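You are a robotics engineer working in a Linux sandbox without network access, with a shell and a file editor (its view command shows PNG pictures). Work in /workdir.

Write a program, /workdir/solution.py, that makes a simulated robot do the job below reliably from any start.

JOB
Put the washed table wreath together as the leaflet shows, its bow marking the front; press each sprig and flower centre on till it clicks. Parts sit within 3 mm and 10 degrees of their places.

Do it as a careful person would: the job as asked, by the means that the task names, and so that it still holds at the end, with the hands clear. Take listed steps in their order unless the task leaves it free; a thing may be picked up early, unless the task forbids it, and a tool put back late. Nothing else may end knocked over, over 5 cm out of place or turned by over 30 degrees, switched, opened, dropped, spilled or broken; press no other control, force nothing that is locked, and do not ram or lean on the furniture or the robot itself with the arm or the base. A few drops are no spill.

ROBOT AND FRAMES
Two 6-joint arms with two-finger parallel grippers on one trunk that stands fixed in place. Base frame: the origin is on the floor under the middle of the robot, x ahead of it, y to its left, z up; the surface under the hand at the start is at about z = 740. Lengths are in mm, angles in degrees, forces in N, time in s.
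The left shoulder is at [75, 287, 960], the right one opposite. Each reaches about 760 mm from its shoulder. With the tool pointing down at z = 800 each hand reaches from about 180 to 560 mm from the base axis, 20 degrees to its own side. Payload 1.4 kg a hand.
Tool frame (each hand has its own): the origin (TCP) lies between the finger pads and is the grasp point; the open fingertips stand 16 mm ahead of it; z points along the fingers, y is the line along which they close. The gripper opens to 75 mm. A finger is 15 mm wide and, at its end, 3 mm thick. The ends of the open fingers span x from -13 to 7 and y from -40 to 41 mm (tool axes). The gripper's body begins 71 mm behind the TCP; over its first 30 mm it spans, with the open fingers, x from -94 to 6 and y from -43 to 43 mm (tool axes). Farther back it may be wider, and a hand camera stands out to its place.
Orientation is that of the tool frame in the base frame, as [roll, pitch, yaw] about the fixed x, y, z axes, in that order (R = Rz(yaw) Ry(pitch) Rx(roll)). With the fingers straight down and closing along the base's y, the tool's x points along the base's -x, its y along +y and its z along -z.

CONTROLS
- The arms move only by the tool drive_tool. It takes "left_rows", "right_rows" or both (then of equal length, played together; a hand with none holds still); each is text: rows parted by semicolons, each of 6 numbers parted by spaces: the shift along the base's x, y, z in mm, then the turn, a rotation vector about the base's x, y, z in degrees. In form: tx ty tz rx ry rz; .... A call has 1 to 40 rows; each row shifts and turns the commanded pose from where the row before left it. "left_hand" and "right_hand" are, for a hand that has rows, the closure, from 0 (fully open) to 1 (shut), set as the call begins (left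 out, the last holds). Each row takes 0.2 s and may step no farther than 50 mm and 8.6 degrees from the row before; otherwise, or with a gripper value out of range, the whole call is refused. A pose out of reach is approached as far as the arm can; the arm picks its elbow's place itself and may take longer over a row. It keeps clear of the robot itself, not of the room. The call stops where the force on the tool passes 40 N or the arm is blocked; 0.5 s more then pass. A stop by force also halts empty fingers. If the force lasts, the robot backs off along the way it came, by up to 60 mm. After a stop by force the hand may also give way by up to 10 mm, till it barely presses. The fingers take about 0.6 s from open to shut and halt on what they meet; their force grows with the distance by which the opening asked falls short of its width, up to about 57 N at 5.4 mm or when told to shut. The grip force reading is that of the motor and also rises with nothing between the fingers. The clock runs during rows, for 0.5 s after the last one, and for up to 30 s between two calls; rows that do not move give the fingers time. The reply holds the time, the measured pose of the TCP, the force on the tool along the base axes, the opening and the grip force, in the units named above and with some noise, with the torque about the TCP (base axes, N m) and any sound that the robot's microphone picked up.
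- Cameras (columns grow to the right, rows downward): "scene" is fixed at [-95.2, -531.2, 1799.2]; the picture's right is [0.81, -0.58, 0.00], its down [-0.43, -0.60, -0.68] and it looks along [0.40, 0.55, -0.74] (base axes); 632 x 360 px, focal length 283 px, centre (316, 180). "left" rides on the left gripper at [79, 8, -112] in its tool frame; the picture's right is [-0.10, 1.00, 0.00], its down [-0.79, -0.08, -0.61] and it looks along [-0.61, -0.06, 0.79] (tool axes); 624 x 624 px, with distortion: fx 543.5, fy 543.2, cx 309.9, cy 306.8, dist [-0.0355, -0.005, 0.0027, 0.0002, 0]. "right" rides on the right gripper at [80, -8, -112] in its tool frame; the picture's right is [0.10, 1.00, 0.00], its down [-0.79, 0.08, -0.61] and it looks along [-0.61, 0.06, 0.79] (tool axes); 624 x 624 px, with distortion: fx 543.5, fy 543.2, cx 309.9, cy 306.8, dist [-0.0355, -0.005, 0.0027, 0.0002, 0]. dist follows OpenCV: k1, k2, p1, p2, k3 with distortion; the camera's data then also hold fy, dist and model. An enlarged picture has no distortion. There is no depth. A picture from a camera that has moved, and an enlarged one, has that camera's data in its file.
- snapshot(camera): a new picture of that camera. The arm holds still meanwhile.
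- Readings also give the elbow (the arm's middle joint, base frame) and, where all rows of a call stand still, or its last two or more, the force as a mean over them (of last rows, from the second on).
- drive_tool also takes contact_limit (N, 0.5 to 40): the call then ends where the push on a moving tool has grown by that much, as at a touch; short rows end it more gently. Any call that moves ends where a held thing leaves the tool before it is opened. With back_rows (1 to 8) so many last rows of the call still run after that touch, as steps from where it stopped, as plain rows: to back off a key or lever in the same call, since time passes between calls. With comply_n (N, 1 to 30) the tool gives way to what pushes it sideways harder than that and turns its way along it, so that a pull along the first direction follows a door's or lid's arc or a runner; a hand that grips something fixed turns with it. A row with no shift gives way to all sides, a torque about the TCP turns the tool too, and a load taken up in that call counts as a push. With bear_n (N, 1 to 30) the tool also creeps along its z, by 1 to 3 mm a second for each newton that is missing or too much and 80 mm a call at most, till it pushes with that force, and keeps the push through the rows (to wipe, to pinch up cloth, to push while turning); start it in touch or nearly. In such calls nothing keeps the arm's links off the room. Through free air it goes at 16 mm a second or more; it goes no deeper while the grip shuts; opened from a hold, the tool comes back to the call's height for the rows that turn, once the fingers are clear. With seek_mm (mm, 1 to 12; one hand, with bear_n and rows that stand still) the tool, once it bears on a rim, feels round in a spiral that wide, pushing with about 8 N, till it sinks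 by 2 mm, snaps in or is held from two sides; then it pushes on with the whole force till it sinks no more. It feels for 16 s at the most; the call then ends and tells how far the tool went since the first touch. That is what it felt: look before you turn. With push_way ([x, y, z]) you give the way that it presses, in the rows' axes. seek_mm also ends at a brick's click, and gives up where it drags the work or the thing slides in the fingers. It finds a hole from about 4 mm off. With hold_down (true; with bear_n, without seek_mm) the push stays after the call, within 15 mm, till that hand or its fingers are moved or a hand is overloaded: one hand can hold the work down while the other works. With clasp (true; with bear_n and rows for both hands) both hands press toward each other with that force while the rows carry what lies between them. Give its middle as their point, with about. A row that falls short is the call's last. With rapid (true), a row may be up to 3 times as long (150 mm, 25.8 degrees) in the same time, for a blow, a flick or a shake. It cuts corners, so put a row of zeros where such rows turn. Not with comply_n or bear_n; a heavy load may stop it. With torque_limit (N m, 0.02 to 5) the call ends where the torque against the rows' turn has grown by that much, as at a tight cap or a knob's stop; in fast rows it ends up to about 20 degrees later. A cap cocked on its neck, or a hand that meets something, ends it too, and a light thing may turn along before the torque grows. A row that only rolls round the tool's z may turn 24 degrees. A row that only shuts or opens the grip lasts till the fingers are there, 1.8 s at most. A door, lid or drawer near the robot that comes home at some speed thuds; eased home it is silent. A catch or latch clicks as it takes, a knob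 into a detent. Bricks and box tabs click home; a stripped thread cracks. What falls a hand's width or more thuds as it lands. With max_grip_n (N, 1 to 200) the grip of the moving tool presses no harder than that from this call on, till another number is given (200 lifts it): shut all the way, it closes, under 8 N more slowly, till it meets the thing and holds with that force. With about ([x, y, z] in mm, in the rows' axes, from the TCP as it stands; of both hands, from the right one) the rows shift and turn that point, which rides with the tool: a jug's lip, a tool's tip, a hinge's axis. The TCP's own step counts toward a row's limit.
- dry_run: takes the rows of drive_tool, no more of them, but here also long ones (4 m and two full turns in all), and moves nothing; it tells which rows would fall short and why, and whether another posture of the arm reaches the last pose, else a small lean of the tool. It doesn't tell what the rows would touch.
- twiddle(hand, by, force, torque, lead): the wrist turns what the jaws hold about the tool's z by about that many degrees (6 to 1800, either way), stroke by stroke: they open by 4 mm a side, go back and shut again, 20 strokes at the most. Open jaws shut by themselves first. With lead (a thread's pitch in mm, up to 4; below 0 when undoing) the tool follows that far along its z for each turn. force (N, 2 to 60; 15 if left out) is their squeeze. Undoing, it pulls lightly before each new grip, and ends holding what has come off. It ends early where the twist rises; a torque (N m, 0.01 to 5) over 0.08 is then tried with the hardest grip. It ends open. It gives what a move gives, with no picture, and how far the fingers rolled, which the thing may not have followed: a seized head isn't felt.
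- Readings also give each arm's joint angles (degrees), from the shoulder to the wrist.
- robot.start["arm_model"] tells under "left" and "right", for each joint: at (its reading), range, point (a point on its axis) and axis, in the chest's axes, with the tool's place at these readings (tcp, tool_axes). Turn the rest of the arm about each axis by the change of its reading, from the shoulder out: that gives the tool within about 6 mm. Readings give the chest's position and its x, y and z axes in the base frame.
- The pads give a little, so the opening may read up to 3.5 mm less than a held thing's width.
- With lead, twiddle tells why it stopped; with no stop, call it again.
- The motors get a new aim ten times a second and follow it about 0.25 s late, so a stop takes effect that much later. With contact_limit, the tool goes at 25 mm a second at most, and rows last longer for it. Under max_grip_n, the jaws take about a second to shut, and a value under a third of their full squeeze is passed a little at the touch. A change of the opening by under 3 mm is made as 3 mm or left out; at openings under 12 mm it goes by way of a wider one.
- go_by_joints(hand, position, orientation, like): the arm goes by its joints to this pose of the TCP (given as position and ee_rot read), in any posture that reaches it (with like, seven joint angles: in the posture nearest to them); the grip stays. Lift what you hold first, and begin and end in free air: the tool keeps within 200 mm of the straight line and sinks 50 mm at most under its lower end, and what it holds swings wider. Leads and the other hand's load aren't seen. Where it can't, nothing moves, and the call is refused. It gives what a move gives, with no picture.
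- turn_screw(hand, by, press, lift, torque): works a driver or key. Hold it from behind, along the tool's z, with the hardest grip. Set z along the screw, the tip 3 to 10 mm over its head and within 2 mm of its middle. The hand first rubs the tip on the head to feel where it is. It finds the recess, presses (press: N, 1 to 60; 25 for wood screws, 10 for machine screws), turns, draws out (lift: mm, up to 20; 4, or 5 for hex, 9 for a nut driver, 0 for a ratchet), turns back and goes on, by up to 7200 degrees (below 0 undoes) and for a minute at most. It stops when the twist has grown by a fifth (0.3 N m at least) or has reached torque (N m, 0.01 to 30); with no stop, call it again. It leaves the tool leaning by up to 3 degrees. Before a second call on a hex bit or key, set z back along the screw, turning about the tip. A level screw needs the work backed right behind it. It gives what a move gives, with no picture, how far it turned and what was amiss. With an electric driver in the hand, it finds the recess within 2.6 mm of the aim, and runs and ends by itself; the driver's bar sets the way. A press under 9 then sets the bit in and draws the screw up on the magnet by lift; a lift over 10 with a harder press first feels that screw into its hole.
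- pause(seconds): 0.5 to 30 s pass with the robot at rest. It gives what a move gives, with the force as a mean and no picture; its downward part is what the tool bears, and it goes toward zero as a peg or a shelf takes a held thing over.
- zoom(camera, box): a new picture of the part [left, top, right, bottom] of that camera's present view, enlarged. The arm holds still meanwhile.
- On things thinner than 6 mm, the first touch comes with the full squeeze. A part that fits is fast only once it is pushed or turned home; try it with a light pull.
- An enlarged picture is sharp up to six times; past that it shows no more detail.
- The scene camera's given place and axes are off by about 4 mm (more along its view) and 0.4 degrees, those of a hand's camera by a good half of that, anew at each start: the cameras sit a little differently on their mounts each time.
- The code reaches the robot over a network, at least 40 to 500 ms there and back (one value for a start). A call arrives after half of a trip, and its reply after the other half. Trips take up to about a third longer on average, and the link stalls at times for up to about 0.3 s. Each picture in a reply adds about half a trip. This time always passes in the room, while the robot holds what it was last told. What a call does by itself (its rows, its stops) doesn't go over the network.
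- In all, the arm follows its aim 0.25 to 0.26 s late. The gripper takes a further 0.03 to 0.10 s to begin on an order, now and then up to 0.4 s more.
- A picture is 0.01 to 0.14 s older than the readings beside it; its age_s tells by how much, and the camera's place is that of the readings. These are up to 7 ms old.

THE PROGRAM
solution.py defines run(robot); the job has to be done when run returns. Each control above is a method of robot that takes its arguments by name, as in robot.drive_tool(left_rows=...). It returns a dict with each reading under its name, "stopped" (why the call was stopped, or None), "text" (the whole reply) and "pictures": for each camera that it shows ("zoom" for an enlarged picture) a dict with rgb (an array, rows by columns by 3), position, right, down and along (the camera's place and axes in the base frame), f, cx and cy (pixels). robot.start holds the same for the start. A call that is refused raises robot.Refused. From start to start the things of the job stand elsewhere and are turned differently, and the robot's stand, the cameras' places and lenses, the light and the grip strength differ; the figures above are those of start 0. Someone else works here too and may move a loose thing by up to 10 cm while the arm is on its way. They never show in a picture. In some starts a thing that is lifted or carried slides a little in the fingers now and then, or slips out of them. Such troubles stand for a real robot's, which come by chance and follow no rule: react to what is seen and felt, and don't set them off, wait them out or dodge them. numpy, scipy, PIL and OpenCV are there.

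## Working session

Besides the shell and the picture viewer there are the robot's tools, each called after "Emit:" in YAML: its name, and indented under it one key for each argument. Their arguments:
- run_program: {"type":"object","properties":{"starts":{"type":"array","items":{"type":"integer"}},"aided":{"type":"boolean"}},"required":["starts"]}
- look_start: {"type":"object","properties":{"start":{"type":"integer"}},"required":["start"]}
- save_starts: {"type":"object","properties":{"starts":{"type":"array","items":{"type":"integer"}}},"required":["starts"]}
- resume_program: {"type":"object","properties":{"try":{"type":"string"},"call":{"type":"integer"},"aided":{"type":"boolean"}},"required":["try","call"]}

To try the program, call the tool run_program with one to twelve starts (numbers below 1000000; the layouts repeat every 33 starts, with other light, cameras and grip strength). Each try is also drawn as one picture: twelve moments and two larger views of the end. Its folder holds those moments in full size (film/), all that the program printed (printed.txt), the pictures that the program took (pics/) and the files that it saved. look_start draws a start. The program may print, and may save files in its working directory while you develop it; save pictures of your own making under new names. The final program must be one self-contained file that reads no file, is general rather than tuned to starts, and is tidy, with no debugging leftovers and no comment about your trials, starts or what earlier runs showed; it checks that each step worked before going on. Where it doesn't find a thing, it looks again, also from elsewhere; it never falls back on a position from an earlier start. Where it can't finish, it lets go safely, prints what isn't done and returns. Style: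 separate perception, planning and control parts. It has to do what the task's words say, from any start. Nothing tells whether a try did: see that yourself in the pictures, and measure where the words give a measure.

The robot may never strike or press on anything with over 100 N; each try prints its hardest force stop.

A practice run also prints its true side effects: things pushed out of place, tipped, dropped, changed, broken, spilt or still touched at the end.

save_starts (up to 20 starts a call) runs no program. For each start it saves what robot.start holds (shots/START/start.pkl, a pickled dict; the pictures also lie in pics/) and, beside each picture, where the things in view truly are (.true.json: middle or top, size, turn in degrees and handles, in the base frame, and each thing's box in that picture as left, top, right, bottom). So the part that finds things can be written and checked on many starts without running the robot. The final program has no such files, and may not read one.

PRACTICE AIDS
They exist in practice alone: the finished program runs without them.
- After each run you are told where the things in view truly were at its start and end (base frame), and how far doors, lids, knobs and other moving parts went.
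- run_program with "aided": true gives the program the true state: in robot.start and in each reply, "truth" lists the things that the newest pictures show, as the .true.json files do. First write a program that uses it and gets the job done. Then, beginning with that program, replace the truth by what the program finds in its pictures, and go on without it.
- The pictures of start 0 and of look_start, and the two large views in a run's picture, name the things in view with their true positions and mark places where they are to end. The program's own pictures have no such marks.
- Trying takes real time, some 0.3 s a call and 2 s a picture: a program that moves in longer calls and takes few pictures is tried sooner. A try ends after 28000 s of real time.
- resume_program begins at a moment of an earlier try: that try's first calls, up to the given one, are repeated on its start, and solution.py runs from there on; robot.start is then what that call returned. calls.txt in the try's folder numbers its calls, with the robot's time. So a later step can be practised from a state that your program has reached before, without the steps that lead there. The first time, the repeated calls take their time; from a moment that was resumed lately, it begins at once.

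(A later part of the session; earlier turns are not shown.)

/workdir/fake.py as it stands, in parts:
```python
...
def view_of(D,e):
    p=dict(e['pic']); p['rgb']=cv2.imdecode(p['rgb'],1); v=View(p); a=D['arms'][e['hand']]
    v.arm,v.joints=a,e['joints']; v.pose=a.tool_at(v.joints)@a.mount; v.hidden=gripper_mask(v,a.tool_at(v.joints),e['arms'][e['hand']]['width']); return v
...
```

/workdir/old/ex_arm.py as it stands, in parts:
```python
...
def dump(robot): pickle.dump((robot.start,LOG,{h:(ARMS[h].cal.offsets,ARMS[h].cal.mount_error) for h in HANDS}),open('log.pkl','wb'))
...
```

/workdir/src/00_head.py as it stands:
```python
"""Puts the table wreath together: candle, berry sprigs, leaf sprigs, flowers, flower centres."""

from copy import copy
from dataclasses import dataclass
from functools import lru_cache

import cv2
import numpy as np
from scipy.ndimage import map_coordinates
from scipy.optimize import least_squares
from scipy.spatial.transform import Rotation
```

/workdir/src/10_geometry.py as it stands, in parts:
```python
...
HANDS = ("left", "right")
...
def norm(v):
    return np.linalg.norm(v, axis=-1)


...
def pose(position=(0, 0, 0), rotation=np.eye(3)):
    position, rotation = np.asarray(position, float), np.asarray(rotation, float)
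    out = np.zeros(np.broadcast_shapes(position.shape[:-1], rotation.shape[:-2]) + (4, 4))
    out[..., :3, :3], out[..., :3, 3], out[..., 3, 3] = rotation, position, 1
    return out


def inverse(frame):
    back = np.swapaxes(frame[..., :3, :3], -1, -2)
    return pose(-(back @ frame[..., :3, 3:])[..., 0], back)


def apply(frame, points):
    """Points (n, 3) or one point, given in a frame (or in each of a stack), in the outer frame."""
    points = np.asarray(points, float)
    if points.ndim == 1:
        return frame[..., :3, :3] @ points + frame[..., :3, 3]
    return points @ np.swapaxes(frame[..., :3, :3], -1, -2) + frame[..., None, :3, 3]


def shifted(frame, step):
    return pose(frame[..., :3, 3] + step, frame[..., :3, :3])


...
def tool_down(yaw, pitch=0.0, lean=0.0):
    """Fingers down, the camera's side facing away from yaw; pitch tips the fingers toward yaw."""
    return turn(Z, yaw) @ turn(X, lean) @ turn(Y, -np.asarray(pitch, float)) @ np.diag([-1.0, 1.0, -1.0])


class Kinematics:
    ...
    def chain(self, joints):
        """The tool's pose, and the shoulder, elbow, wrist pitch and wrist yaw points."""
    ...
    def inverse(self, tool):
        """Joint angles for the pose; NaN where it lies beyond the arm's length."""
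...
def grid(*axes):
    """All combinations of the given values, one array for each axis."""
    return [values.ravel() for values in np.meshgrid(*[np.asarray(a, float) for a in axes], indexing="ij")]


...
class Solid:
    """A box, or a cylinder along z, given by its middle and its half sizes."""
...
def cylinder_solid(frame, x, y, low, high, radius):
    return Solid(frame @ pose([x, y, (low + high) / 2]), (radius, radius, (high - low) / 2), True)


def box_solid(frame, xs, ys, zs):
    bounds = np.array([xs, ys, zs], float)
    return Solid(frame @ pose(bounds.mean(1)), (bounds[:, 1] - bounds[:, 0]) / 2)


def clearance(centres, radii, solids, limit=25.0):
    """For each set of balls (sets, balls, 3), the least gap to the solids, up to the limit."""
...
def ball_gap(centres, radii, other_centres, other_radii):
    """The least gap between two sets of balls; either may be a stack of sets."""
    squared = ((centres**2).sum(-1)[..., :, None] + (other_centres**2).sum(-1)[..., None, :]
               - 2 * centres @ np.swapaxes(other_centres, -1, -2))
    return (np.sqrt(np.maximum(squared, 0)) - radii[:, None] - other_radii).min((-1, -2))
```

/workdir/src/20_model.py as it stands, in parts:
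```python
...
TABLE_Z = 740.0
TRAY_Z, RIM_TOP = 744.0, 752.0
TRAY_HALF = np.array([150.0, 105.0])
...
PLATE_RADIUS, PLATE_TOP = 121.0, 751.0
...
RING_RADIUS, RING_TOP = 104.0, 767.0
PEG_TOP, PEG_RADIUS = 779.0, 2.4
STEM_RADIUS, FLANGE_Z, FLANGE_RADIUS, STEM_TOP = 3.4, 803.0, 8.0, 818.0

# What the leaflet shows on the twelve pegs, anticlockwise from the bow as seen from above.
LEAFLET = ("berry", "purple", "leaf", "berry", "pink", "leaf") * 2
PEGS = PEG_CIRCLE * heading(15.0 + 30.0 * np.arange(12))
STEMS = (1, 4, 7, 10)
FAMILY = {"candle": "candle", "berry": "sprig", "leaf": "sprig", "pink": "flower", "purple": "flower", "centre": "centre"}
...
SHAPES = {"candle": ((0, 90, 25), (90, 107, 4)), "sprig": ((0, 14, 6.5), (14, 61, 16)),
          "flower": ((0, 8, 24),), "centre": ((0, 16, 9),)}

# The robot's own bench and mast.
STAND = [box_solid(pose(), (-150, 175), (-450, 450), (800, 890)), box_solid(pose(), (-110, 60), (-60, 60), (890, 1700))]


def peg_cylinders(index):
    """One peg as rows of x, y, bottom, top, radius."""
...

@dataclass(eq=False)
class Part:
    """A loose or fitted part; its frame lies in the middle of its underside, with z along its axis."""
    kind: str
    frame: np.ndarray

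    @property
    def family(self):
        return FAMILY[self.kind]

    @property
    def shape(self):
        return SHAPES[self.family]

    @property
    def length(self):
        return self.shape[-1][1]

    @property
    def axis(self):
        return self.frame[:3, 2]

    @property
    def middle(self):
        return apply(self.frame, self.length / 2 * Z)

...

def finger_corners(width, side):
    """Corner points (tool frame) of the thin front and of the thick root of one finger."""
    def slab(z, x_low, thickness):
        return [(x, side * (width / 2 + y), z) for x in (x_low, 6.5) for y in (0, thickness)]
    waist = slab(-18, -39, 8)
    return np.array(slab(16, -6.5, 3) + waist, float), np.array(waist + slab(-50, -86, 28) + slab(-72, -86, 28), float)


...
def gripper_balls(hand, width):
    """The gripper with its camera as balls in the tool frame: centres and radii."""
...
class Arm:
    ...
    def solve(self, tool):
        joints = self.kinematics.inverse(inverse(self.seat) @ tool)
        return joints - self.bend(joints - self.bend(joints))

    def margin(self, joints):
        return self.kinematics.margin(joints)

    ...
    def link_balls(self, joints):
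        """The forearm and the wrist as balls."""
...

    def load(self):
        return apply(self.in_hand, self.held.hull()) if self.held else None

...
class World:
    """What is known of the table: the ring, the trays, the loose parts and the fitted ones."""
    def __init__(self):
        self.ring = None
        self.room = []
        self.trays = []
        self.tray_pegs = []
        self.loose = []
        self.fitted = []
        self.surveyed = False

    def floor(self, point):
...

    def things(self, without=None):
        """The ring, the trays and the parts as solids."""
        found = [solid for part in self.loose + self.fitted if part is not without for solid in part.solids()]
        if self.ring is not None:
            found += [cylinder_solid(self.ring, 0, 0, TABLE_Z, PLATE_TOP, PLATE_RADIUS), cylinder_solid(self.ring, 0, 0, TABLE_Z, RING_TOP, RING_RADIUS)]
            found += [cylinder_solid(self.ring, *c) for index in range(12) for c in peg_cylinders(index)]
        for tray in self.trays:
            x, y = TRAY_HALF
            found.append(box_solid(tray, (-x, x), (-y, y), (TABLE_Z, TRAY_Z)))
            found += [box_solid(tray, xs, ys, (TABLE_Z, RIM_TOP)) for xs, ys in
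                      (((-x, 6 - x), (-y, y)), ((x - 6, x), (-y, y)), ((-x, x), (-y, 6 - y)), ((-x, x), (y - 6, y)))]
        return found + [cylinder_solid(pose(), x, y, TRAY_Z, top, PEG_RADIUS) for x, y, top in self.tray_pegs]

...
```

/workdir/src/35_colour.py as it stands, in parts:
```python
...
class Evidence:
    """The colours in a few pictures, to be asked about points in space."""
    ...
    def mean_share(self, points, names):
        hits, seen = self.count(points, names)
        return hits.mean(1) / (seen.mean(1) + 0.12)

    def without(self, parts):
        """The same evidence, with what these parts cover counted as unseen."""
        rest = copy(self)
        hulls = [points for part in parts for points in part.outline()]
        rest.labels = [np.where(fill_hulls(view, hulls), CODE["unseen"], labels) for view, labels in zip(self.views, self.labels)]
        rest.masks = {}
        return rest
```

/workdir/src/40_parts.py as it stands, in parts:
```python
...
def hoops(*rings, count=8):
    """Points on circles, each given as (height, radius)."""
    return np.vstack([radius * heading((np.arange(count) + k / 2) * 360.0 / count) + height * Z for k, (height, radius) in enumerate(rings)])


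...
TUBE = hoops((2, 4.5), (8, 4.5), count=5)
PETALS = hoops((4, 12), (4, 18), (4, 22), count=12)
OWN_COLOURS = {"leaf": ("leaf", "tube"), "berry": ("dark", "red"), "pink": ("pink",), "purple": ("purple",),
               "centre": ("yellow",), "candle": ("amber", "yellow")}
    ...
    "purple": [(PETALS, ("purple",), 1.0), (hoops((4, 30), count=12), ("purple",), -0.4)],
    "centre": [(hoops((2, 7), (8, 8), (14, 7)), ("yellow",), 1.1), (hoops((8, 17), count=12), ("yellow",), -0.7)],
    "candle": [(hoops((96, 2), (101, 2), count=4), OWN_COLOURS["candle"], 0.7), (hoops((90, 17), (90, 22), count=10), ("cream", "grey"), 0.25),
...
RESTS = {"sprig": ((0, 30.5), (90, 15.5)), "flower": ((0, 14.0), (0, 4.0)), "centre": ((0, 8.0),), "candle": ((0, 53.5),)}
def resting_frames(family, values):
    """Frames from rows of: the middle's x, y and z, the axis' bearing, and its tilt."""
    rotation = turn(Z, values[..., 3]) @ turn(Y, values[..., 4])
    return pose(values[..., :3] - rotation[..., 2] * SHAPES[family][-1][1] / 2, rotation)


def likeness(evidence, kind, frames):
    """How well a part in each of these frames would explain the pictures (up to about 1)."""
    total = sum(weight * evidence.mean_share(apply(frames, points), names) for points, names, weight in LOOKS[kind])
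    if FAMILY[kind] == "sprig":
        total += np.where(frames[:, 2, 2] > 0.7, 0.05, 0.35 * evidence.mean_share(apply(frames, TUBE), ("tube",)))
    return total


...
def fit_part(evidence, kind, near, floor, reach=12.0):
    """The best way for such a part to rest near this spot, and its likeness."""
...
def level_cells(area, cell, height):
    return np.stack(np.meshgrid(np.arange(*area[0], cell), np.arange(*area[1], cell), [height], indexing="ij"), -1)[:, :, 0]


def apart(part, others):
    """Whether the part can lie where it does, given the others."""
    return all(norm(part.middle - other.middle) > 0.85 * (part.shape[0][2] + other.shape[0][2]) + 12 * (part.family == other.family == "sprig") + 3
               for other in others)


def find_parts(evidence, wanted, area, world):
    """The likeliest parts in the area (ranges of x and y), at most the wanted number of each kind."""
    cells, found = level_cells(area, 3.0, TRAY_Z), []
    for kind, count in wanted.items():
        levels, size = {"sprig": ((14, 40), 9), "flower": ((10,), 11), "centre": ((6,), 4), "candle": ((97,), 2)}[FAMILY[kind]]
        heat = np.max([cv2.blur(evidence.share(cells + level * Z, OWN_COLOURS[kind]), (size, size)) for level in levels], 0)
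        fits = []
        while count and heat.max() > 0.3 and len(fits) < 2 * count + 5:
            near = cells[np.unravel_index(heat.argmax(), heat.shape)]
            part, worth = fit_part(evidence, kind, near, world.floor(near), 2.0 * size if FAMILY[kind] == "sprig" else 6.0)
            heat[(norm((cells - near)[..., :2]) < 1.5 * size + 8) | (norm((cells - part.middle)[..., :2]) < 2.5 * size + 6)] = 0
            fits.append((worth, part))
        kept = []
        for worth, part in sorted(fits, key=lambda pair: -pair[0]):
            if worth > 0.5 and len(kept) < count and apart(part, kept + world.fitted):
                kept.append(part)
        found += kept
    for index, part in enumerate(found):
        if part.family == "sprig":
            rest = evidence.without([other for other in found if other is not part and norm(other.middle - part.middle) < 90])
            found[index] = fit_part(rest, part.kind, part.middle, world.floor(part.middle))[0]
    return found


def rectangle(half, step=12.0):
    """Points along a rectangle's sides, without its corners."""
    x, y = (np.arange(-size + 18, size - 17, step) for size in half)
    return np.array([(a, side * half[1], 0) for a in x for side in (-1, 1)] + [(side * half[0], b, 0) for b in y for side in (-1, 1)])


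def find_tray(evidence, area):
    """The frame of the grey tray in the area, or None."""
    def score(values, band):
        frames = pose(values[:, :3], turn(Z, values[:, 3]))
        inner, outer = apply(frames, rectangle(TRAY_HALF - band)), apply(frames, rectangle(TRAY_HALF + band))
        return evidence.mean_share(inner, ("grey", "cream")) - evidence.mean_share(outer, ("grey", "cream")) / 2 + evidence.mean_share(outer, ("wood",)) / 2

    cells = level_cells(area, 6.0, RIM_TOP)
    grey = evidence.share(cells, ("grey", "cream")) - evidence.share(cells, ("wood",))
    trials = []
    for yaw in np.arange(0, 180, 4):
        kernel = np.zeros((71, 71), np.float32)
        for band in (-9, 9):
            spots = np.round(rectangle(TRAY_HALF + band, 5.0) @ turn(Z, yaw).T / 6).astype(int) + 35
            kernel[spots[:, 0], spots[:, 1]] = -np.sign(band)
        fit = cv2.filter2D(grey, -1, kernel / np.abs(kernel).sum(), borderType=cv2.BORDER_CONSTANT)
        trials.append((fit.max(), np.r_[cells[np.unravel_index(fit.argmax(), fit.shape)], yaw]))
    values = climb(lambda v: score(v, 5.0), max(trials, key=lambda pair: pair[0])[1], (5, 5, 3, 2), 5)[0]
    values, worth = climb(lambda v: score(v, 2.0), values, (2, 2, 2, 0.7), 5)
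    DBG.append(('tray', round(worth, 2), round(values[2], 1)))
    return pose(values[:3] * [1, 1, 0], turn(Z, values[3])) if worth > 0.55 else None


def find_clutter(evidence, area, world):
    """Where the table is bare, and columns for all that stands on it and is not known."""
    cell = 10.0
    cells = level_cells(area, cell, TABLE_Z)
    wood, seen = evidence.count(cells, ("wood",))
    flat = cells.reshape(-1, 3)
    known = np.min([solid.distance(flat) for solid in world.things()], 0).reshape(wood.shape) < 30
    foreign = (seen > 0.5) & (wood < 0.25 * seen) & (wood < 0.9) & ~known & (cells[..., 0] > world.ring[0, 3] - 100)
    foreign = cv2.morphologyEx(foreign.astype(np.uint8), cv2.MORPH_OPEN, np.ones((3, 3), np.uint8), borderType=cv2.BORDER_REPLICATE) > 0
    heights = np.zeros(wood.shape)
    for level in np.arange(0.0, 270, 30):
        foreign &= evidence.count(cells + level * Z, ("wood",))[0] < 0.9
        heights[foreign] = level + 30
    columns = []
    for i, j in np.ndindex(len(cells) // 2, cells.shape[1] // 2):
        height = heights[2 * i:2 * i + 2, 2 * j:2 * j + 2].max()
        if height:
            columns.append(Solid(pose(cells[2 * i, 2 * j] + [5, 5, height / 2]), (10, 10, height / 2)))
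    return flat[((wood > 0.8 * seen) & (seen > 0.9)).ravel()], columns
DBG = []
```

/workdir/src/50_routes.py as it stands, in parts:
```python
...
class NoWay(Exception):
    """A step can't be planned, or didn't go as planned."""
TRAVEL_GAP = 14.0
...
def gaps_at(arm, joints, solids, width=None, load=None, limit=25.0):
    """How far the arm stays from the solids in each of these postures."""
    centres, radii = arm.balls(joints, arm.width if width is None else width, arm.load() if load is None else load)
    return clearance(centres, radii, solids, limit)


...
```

```bash
cd /workdir && python3 - <<'E'
p='/workdir/src/20_model.py'; s=open(p).read()
s=s.replace('''# The robot's own bench and mast.
STAND = [box_solid(pose(), (-150, 175), (-450, 450), (800, 890)), box_solid(pose(), (-110, 60), (-60, 60), (890, 1700))]
''','''# The robot's own bench, mast and shoulders.
STAND = [box_solid(pose(), (-150, 175), (-450, 450), (800, 890)), box_solid(pose(), (-110, 60), (-60, 60), (890, 1700)),
         cylinder_solid(pose(), 60, 300, 890, 1005, 66), cylinder_solid(pose(), 60, -300, 890, 1005, 66)]
''')
s=s.replace('''def finger_corners(''','''@dataclass(eq=False)
class Seat:
    """A part's place on the ring: where its underside belongs, and how far it slides on to get there."""
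    kind: str
    spot: np.ndarray
    depth: float
    clicks: bool
    filled: bool = False

    def frame(self, ring):
        return ring @ pose(self.spot)


def leaflet_steps():
    """The seats, step by step in the leaflet's order."""
    def sprigs(kind):
        return [Seat(kind, PEGS[i] + RING_TOP * Z, PEG_TOP - RING_TOP, True) for i in range(12) if LEAFLET[i] == kind]
    return [[Seat("candle", TRAY_Z * Z, HOLDER_TOP - TRAY_Z, False)], sprigs("berry"), sprigs("leaf"),
            [Seat(LEAFLET[i], PEGS[i] + FLANGE_Z * Z, STEM_TOP - FLANGE_Z, False) for i in STEMS],
            [Seat("centre", PEGS[i] + FLOWER_TOP * Z, STEM_TOP - FLOWER_TOP, True) for i in STEMS]]


def finger_corners(''')
s=s.replace("STEM_TOP = 3.4, 803.0, 8.0, 818.0\n","STEM_TOP = 3.4, 803.0, 8.0, 818.0\nFLOWER_TOP, HOLDER_TOP = 811.0, 756.0\n")
s=s.replace("        self.fitted = []\n        self.surveyed = False\n",'''        self.bare = np.zeros((0, 3))
        self.steps = leaflet_steps()
        self.surveyed = False

    @property
    def fitted(self):
        return [Part(seat.kind, seat.frame(self.ring)) for step in self.steps for seat in step if seat.filled]
''')
a=s.index('    def things(self')
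s=s[:a]+'''    def part_solids(self, without=None):
        return [solid for part in self.loose if part is not without for solid in part.solids()]

    def fixtures(self):
        """The ring with what is on it, and the trays' rims and pegs."""
        found = [solid for part in self.fitted for solid in part.solids()]
        if self.ring is not None:
            found += [cylinder_solid(self.ring, 0, 0, TABLE_Z, PLATE_TOP, PLATE_RADIUS), cylinder_solid(self.ring, 0, 0, TABLE_Z, RING_TOP, RING_RADIUS)]
            found += [cylinder_solid(self.ring, *c) for index in range(12) for c in peg_cylinders(index)]
        x, y = TRAY_HALF
        found += [box_solid(tray, xs, ys, (TABLE_Z, RIM_TOP)) for tray in self.trays for xs, ys in
                  (((-x, 6 - x), (-y, y)), ((x - 6, x), (-y, y)), ((-x, x), (-y, 6 - y)), ((-x, x), (y - 6, y)))]
        return found + [cylinder_solid(pose(), x, y, TRAY_Z, top, PEG_RADIUS) for x, y, top in self.tray_pegs]

    def floors(self):
        """The table's top and the trays' bottoms. Till the table has been seen, anything may stand on it."""
        table = box_solid(pose(), (0, 2000), (-2000, 2000), (0, TABLE_Z if self.surveyed else 858))
        return [table] + [Solid(shifted(tray, TABLE_Z * Z), np.r_[TRAY_HALF, TRAY_Z - TABLE_Z]) for tray in self.trays]

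    def solids(self, without=None):
        return STAND + self.room + self.floors() + self.fixtures() + self.part_solids(without)
'''
s=s.replace('''    def load(self):''','''    def own_gap(self, joints):
        """How far the camera and the gripper stay from the arm's own upper arm."""
        tool, points = self.kinematics.chain(joints)
        upper = points[..., :1, :] + (points[..., 1:2, :] - points[..., :1, :]) * np.linspace(0, 0.8, 6)[:, None]
        return ball_gap(apply(tool, [(85, 0, -122), (-44, 0, -100), (0, 0, 0)]), np.array([24.0, 60, 30]), upper, np.full(6, 42.0))

    def load(self):''')
open(p,'w').write(s)
p='/workdir/src/50_routes.py'; s=open(p).read()
s=s.replace("    return clearance(centres, radii, solids, limit)","    return np.minimum(clearance(centres, radii, solids, limit), arm.own_gap(joints) + TRAVEL_GAP)")
open(p,'w').write(s)
p='/workdir/src/40_parts.py'; s=open(p).read()
s=s.replace("for solid in world.things()]","for solid in world.floors()[1:] + world.fixtures() + world.part_solids()]")
open(p,'w').write(s)
E
cat > src/55_holds.py <<'E'


# ======================================================================================
# PLANNING: how to hold a part, hand it over, and bring it to its seat
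# ======================================================================================

SPINS = np.arange(0.0, 360.0, 15.0)
RISE = 62.0
HOVER = 50.0
BACK_OFF = 60.0


@dataclass(frozen=True)
class Hold:
    """The part's axis, at this height, passes through a point (x, z) between the pads. At pitch 0 the
    fingers come from the part's top, at 90 from its side; leaning by 90 they close on its two ends."""
    width: float
    height: float
    pitch: float
    point: tuple
    cost: float = 0.0
    lean: float = 0.0

    def tools(self, spins):
        """The tool in the part's frame, turned about the part's axis by these angles."""
        rotation = tool_down(spins, self.pitch, self.lean)
        return pose(self.height * Z - rotation @ [self.point[0], 0, self.point[1]], rotation)


def tip_hold(width, tips, pitch, cost):
    """A hold from above with the fingertips this far over the part's underside."""
    aside = np.clip(pitch / 10, -3, 3)
    return Hold(width, tips + (6.5 - abs(aside)) * abs(np.sin(np.radians(pitch))), pitch, (aside, 16.0), cost + (pitch / 25)**2)


HOLDS = {
    "candle": [Hold(50, 64, pitch, (0, 6), (pitch / 30)**2) for pitch in (0, 15, 30, 45, -15)],
    "flower": [tip_hold(48, tips, pitch, cost) for tips, cost in ((-2, 0), (1.5, 2)) for pitch in (0, 12, 24, 36, -12)],
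    "centre": [tip_hold(18, tips, pitch, cost) for tips, cost in ((3.5, 0), (7, 4)) for pitch in (0, 12, 24, 36, -12)],
    "sprig": [Hold(32, height, pitch, (0, 8), cost) for height, cost in ((22, 0), (36, 1), (49, 0)) for pitch in range(-165, 181, 15)]
    + [Hold(61, 30.5, 0, (0, 9), 4, lean) for lean in (-90, 90)],
}


@dataclass
class Grip:
    """An arm's way to take a part from where it rests, or to put it there."""
    arm: Arm
    hold: Hold
    spin: float
    opening: float
    cost: float


def strain(arm, joints):
    """How awkward a posture is."""
    return np.maximum(0, 20 - arm.margin(joints))**2 / 60 + (joints[..., 5] / 75)**2 + ((joints[..., 4] - 90) / 35)**2


def find_grips(arm, frame, holds, world, rise, without=None, slacks=(15, 9)):
    """For each hold, the best way to have the fingers on a part in this frame, coming straight down."""
    tools = frame @ np.concatenate([hold.tools(SPINS) for hold in holds])
    index = np.flatnonzero(tools[:, 2, 2] < -0.35)
    joints = arm.solve(shifted(tools[index, None], np.array([0, 10, 25, rise])[:, None] * Z))
    reachable = arm.margin(joints).min(1, initial=99) > 3
    index, joints = index[reachable], joints[reachable]
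    best = {}
    for width in {hold.width for hold in holds}:
        chosen = np.array([holds[i // len(SPINS)].width == width for i in index], bool)
        postures = joints[chosen].reshape(-1, 6)

        def gaps(opening):
            balls = arm.balls(postures, opening)
            groups = (world.floors(), world.fixtures(), world.part_solids(without), STAND + world.room)
            return np.array([clearance(*balls, solids, 12.0) for solids in groups] + [arm.own_gap(postures)]).reshape(5, -1, 4).min(2)
        shut = gaps(width) if chosen.any() else None
        for opening in {min(width + slack, 75) for slack in slacks if chosen.any()}:
            floor, fixed, loose, room, own = np.minimum(shut, gaps(opening))
            costs = (strain(arm, joints[chosen]).max(1) + np.maximum(0, 6 - fixed)**2 / 3 + np.maximum(0, 6 - loose)**2 / 4
                     + np.maximum(0, 12 - room)**2 / 10 + np.maximum(0, 1.2 - floor) * 6 + np.maximum(0, 14 - opening + width) / 2)
            for i, cost, fine in zip(index[chosen], costs, (floor > 0.3) & (fixed > -1) & (loose > -6) & (room > 2) & (own > 0)):
                hold = holds[i // len(SPINS)]
                if fine and (hold not in best or cost + hold.cost < best[hold].cost):
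                    best[hold] = Grip(arm, hold, SPINS[i % len(SPINS)], opening, cost + hold.cost)
    return sorted(best.values(), key=lambda grip: grip.cost)


def seat_grips(arm, seat, world, holds=None):
    holds = holds or [hold for hold in HOLDS[FAMILY[seat.kind]] if abs(hold.pitch) < 50 and not hold.lean and (hold.height > 40 or hold.width != 32)]
    return find_grips(arm, seat.frame(world.ring), holds, world, seat.depth + HOVER, slacks=(9,))


@lru_cache(maxsize=None)
def meeting_gaps(hand, hold, other_hold):
    """For each spin of a second gripper on a part that this hand holds, how far the two stay apart
    while the second comes in open, and while the first lets go and leaves."""
    def balls(hand, tools, width, back):
        centres, radii = gripper_balls(hand, round(width))
        return apply(tools, centres - back * Z), radii
    first, second, other = hold.tools(0.0), other_hold.tools(SPINS), HANDS[1 - HANDS.index(hand)]
    gaps = ball_gap(*balls(hand, first, hold.width, 0), *balls(other, second, other_hold.width, 0))
    near = gaps > 3
    for back in (0, 15, 35) if near.any() else ():
        coming = ball_gap(*balls(hand, first, hold.width, 0), *balls(other, second[near], min(other_hold.width + 18, 75), back))
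        going = ball_gap(*balls(hand, first, min(hold.width + 12, 75), back), *balls(other, second[near], other_hold.width, 0))
        gaps[near] = np.min([gaps[near], coming, going], 0)
    return gaps


def meeting_cost(hand, hold, other_hold):
    if abs(hold.height - other_hold.height) < 18 and not hold.lean or other_hold.lean:
        return np.inf
    gap = meeting_gaps(hand, hold, other_hold).max()
    return 6 + max(0, 12 - gap)**2 / 8 if gap > 3.5 else np.inf


@dataclass
class Meeting:
    """Where one hand passes a part to the other."""
    giver: Arm
    taker: Arm
    hold: Hold
    spin: float
    joints: np.ndarray


def plan_meeting(giver, giver_hold, taker, hold, world):
    """A place in the air where both arms reach the part with ease and stay clear of each other."""
    gaps = meeting_gaps(giver.hand, giver_hold, hold)
    spins = np.flatnonzero(gaps > 3.5)
    spots = np.stack(grid((320, 380, 440), (-90, -20, 50, 120), (915, 965, 1020)), 1)
    turns = tool_down(*grid(np.arange(0, 360, 20), np.arange(-15, 106, 15), np.arange(-60, 61, 20)))
    tools = pose(spots[:, None], turns[None]).reshape(-1, 4, 4)
    gives = giver.solve(tools)
    easy = giver.margin(gives) > 8
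    tools, gives = tools[easy], gives[easy]
    others = (tools @ inverse(giver_hold.tools(0.0)))[:, None] @ hold.tools(SPINS[spins])
    takes = taker.solve(others)
    costs = (strain(giver, gives) + (tools[:, 2, 3] - 915) / 70)[:, None] + strain(taker, takes) + np.maximum(0, 12 - gaps[spins])**2 / 8
    solids, back = world.solids(), pose(-BACK_OFF * Z)
    for i, k in zip(*np.unravel_index(np.argsort(np.where(taker.margin(takes) > 8, costs, np.inf), axis=None)[:300], costs.shape)):
        give, take = np.array([gives[i], giver.solve(tools[i] @ back)]), np.array([takes[i, k], taker.solve(others[i, k] @ back)])
        if min(giver.margin(give).min(), taker.margin(take).min()) < 5:
            continue
        links = min(ball_gap(*giver.link_balls(give[0]), *taker.balls(take[0], 50)), ball_gap(*taker.link_balls(take[0]), *giver.balls(give[0], 50)))
        if links > 15 and min(gaps_at(giver, give, solids, 50, limit=30).min(), gaps_at(taker, take, solids, 50, limit=30).min()) > 22:
            return Meeting(giver, taker, hold, SPINS[spins[k]], gives[i])
    return None


@dataclass
class Errand:
    """A part's way: one hand picks it, it may change hands, and it ends on a seat or on a spare spot of the table."""
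    part: Part
    pick: Grip
    meetings: list
    put: Grip
    seat: Seat = None
    spot: np.ndarray = None


def chains(pick, put):
    """Ways from a pick to a put, as (cost, the holds taken in changing hands)."""
    if pick.arm is put.arm and pick.hold == put.hold:
        return [(pick.cost + put.cost, [])]
    if pick.hold not in HOLDS["sprig"]:
        return []
    hand = pick.arm.hand
    if pick.arm is not put.arm:
        return [(pick.cost + put.cost + meeting_cost(hand, pick.hold, put.hold), [put.hold])]
    other = HANDS[1 - HANDS.index(hand)]
    return [(pick.cost + put.cost + meeting_cost(hand, pick.hold, hold) + meeting_cost(other, hold, put.hold) + 4, [hold, put.hold])
            for hold in HOLDS["sprig"] if hold.height == 22 and abs(hold.pitch) >= 90 and hold.pitch % 30 == 0]


def best_of_each_height(grips, count):
    return [grip for height in {grip.hold.height for grip in grips} for grip in [g for g in grips if g.hold.height == height][:count]]


def plan_errand(parts, seats, arms, world, shunned=()):
    """The easiest way to bring one of the parts to one of the seats; shunned holds (part, hand, hold) cost more."""
    puts = {seat: [grip for arm in arms for grip in best_of_each_height(seat_grips(arm, seat, world), 3 if seat.kind in ("berry", "leaf") else 5)] for seat in seats}
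    picks, options = {}, []
    for part in parts:
        picks[part] = []
        for arm in arms:
            grips = find_grips(arm, part.frame, HOLDS[part.family], world, RISE, part)
            for grip in grips:
                grip.cost += 8 * shunned.count((part, arm.hand, grip.hold)) + sum(entry[0] is part for entry in shunned)
            picks[part] += best_of_each_height(sorted(grips, key=lambda grip: grip.cost), 6)
        options += [(cost, part, pick, holds, put, seat) for seat in seats if seat.kind == part.kind
                    for pick in picks[part] for put in puts[seat] for cost, holds in chains(pick, put) if cost < np.inf]
    options.sort(key=lambda option: option[0])
    staged = None
    if not options or options[0][0] > 30:
        staged = plan_staging(parts, picks, puts, arms, world)
    for cost, part, pick, holds, put, seat in options[:25]:
        if staged and staged[0] < cost:
            break
        meetings, giver, giver_hold = [], pick.arm, pick.hold
        for hold in holds:
            taker = arms[1 - arms.index(giver)]
            meetings.append(plan_meeting(giver, giver_hold, taker, hold, world))
            giver, giver_hold = taker, hold
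        if all(meetings):
            return Errand(part, pick, meetings, put, seat)
    staged = staged or plan_staging(parts, picks, puts, arms, world)
    if not staged:
        raise NoWay(f"no way found to bring a {parts[0].kind} part to its place")
    return staged[1]


def spare_spots(world, arms, count):
    """Bare places on the table, away from everything, the nearest to both arms first."""
    spots = world.bare
    crowd = cKDTree(spots).query_ball_point(spots, 32.0, return_length=True) if len(spots) else np.zeros(0)
    spots = spots[(crowd >= 30) & (clearance(spots[:, None] + 5 * Z, 0.0, world.fixtures() + world.part_solids(), 40.0) > 34)]
    chosen = []
    for spot in spots[np.argsort(np.max([norm((spots - arm.kinematics.base)[:, :2]) for arm in arms], 0))]:
        if len(chosen) < count and all(norm(spot - other) > 45 for other in chosen):
            chosen.append(spot)
    return chosen


def plan_staging(parts, picks, puts, arms, world):
    """The best way to set one of the parts down where it is easier to take, with its cost; None if there is none."""
    best = None
    for part in sorted((p for p in parts if picks[p]), key=lambda p: min(grip.cost for grip in picks[p]))[:2]:
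        tilt, height = RESTS[part.family][-1 if part.family in ("sprig", "flower") else 0]
        ends = [put for seat, grips in puts.items() if seat.kind == part.kind for put in grips]
        for spot in spare_spots(world, arms, 7):
            for yaw in range(0, 360, 45) if tilt else [0]:
                frame = resting_frames(part.family, np.r_[spot + height * Z, yaw, tilt])
                downs = [(pick, down) for arm in arms if any(pick.arm is arm for pick in picks[part])
                         for down in find_grips(arm, frame, [pick.hold for pick in picks[part] if pick.arm is arm], world, RISE, part, (12,))
                         for pick in picks[part] if pick.arm is arm and pick.hold == down.hold]
                if not downs:
                    continue
                pick, down = min(downs, key=lambda pair: pair[0].cost + pair[1].cost)
                if best and pick.cost + down.cost + 10 > best[0]:
                    continue
                again = [grip for arm in arms for grip in best_of_each_height(find_grips(arm, frame, HOLDS[part.family], world, RISE, part, (15,)), 3)]
                onward = min((cost for grip in again for put in ends for cost, _ in chains(grip, put)), default=np.inf)
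                if onward < np.inf and (not best or pick.cost + down.cost + onward + 10 < best[0]):
                    best = (pick.cost + down.cost + onward + 10, Errand(part, pick, [], down, spot=frame))
    return best
E
sed -i 's/^from scipy.spatial.transform/from scipy.spatial import cKDTree\nfrom scipy.spatial.transform/' src/00_head.py
python3 - <<'E'
p='/workdir/src/40_parts.py'; s=open(p).read()
a=s.index('def find_parts('); b=s.index('def rectangle(')
s=s[:a]+'''def heat_map(evidence, kind, cells):
    """For each cell of the floor, how much it looks as if such a part were there."""
    def share(level, names, size):
        return cv2.blur(evidence.share(cells + level * Z, names), (size, size))
    own = OWN_COLOURS[kind]
    if kind == "candle":
        return share(98, own, 2) * share(90, ("cream", "grey"), 13)
    if kind == "centre":
        return share(6, own, 4) * share(0, GROUND, 15)
    return share(10, own, 11) if FAMILY[kind] == "flower" else np.maximum(share(14, own, 9), share(40, own, 9))


def find_parts(evidence, wanted, area, world):
    """The likeliest parts in the area (ranges of x and y), at most the wanted number of each kind."""
    cells, found = level_cells(area, 3.0, TRAY_Z), []
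    for kind, count in wanted.items():
        heat, fits, radius = heat_map(evidence, kind, cells), [], SHAPES[FAMILY[kind]][-1][2]
        while count and heat.max() > 0.25 and len(fits) < 2 * count + 5:
            near = cells[np.unravel_index(heat.argmax(), heat.shape)]
            part, worth = fit_part(evidence, kind, near, world.floor(near), 18.0 if FAMILY[kind] == "sprig" else 6.0)
            heat[(norm((cells - near)[..., :2]) < radius + 6) | (norm((cells - part.middle)[..., :2]) < radius + 12)] = 0
            fits.append((worth, part))
        kept = []
        for worth, part in sorted(fits, key=lambda pair: -pair[0]):
            if worth > 0.5 and len(kept) < count and apart(part, kept + world.fitted):
                kept.append(part)
        found += kept
        if kind == "candle":
            evidence = evidence.without(kept)
    return [refit(evidence, part, found, world.floor(part.middle))[0] if part.family == "sprig" else part for part in found]


def refit(evidence, part, others, floor, reach=12.0):
    """The part fitted anew, without being misled by its neighbours."""
    near = [other for other in others if other is not part and norm(other.middle - part.middle) < 100]
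    return fit_part(evidence.without(near), part.kind, part.middle, floor, reach)


'''+s[b:]
s=s.replace('''OWN_COLOURS = {''','''GROUND = ("wood", "grey", "cream")
OWN_COLOURS = {''')
s=s.replace('''("yellow",), 1.1), (hoops((8, 17), count=12), ("yellow",), -0.7)],''','''("yellow",), 1.1), (hoops((4, 20), count=12), COLOURS[1:], -0.6),
               (hoops((4, 20), count=12), GROUND, 0.6)],''')
s=s.replace('''np.where(frames[:, 2, 2] > 0.7, 0.05, 0.35 * evidence.mean_share(apply(frames, TUBE), ("tube",)))''','''np.where(frames[:, 2, 2] > 0.7, 0.08, 0.35 * evidence.mean_share(apply(frames, TUBE), ("tube",)))''')
s=s.replace("    DBG.append(('tray', round(worth, 2), round(values[2], 1)))\n","").replace("DBG = []\n","")
s=s.replace('''    return all(norm(part.middle - other.middle) > 0.85 * (part.shape[0][2] + other.shape[0][2]) + 12 * (part.family == other.family == "sprig") + 3
               for other in others)''','''    return all(norm(part.middle - other.middle) > 0.85 * (part.radius + other.radius) for other in others)''')
open(p,'w').write(s)
p='/workdir/src/20_model.py'; s=open(p).read()
s=s.replace('''    @property
    def axis(self):''','''    @property
    def radius(self):
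        return max(radius for _, _, radius in self.shape)

    @property
    def axis(self):''')
open(p,'w').write(s)
E
cat > /tmp/worlds.py <<'E'
exec(open('/workdir/fake.py').read())
out={}
for s in range(33,44):
    D=load(f'013_start{s}'); x,y=D['ring'][:2,3]; W=World(); W.ring=D['ring']; t0=time.time(); W.surveyed=True
    for h,yr,want in (('left',(y+130,y+580),dict(berry=4,leaf=4)),('right',(y-580,y-130),dict(candle=1,pink=2,purple=2,centre=4))):
        vs=[view_of(D,e) for e in D['views'] if e['who']=='survey' and e['hand']==h]
        ev=Evidence(vs); xr=(x-200,x+400)
        tr=find_tray(ev,(xr,yr)); W.trays+=[tr] if tr is not None else []
        ps=find_parts(ev,want,(xr,yr),W); W.loose+=ps
        if h=='left': W.tray_pegs+=[apply(tr,[a,b,756.]) for a in (-108,-36,36,108) for b in (-43,43)]
        else: W.tray_pegs+=[np.r_[p.middle[:2],760] for p in ps if p.family=='flower']
    ev=Evidence([view_of(D,e) for e in D['views']])
    W.bare,W.room=find_clutter(ev,((x-200,x+400),(y-580,y+580)),W)
    T=[t for e in D['views'] for t in e['truth'] if 'size' in t]; r=[t['centre'] for t in T if t['name']=='wreath ring'][0]; off=np.r_[D['ring'][:2,3]-r[:2],0]
    err=[]
    for p in W.loose:
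        t=min(T,key=lambda t:norm(t['centre']+off-p.middle)); err.append(norm(t['centre']+off-p.middle))
    print(s,'t%.1f'%(time.time()-t0),len(W.loose),len(W.room),np.round(err).astype(int))
    out[s]=dict(ring=W.ring,trays=W.trays,pegs=W.tray_pegs,bare=W.bare,room=[(c.low,c.high) for c in W.room],loose=[(p.kind,p.frame) for p in W.loose],start={k:v for k,v in D['start'].items()},cal=D['cal'])
pickle.dump(out,open('/workdir/worlds.pkl','wb'))
E
python3 /tmp/worlds.py
```

```text
33 t4.0 17 203 [ 3  2  2  3  5  1  3 71  3  1  2  2  2  2  2  2  2]
34 t3.9 17 118 [3 2 6 1 2 2 4 4 2 1 1 1 1 3 3 2 2]
35 t3.6 17 249 [4 4 3 4 3 1 2 6 2 2 1 1 1 2 3 2 2]
36 t3.6 17 151 [1 3 2 1 5 2 2 6 4 4 5 4 6 6 6 7 5]
37 t3.7 17 265 [2 4 2 4 2 3 1 2 3 1 1 1 1 1 1 2 1]
38 t3.8 17 260 [ 2  4  2  3  3  3  4 70  2  2  1  2  1  2  2  2 64]
39 t4.0 17 243 [3 6 3 3 5 2 2 5 3 4 5 5 4 5 6 4 5]
40 t4.0 17 210 [2 3 3 3 2 1 2 4 2 1 1 1 1 1 1 2 1]
41 t3.8 17 170 [1 2 3 2 3 5 2 2 2 1 1 2 1 2 3 2 1]
42 t3.8 17 179 [4 0 1 3 1 2 3 3 3 1 1 2 1 2 3 3 3]
43 t3.7 17 241 [3 4 2 3 3 5 3 3 1 3 2 2 2 2 1 2 1]
```

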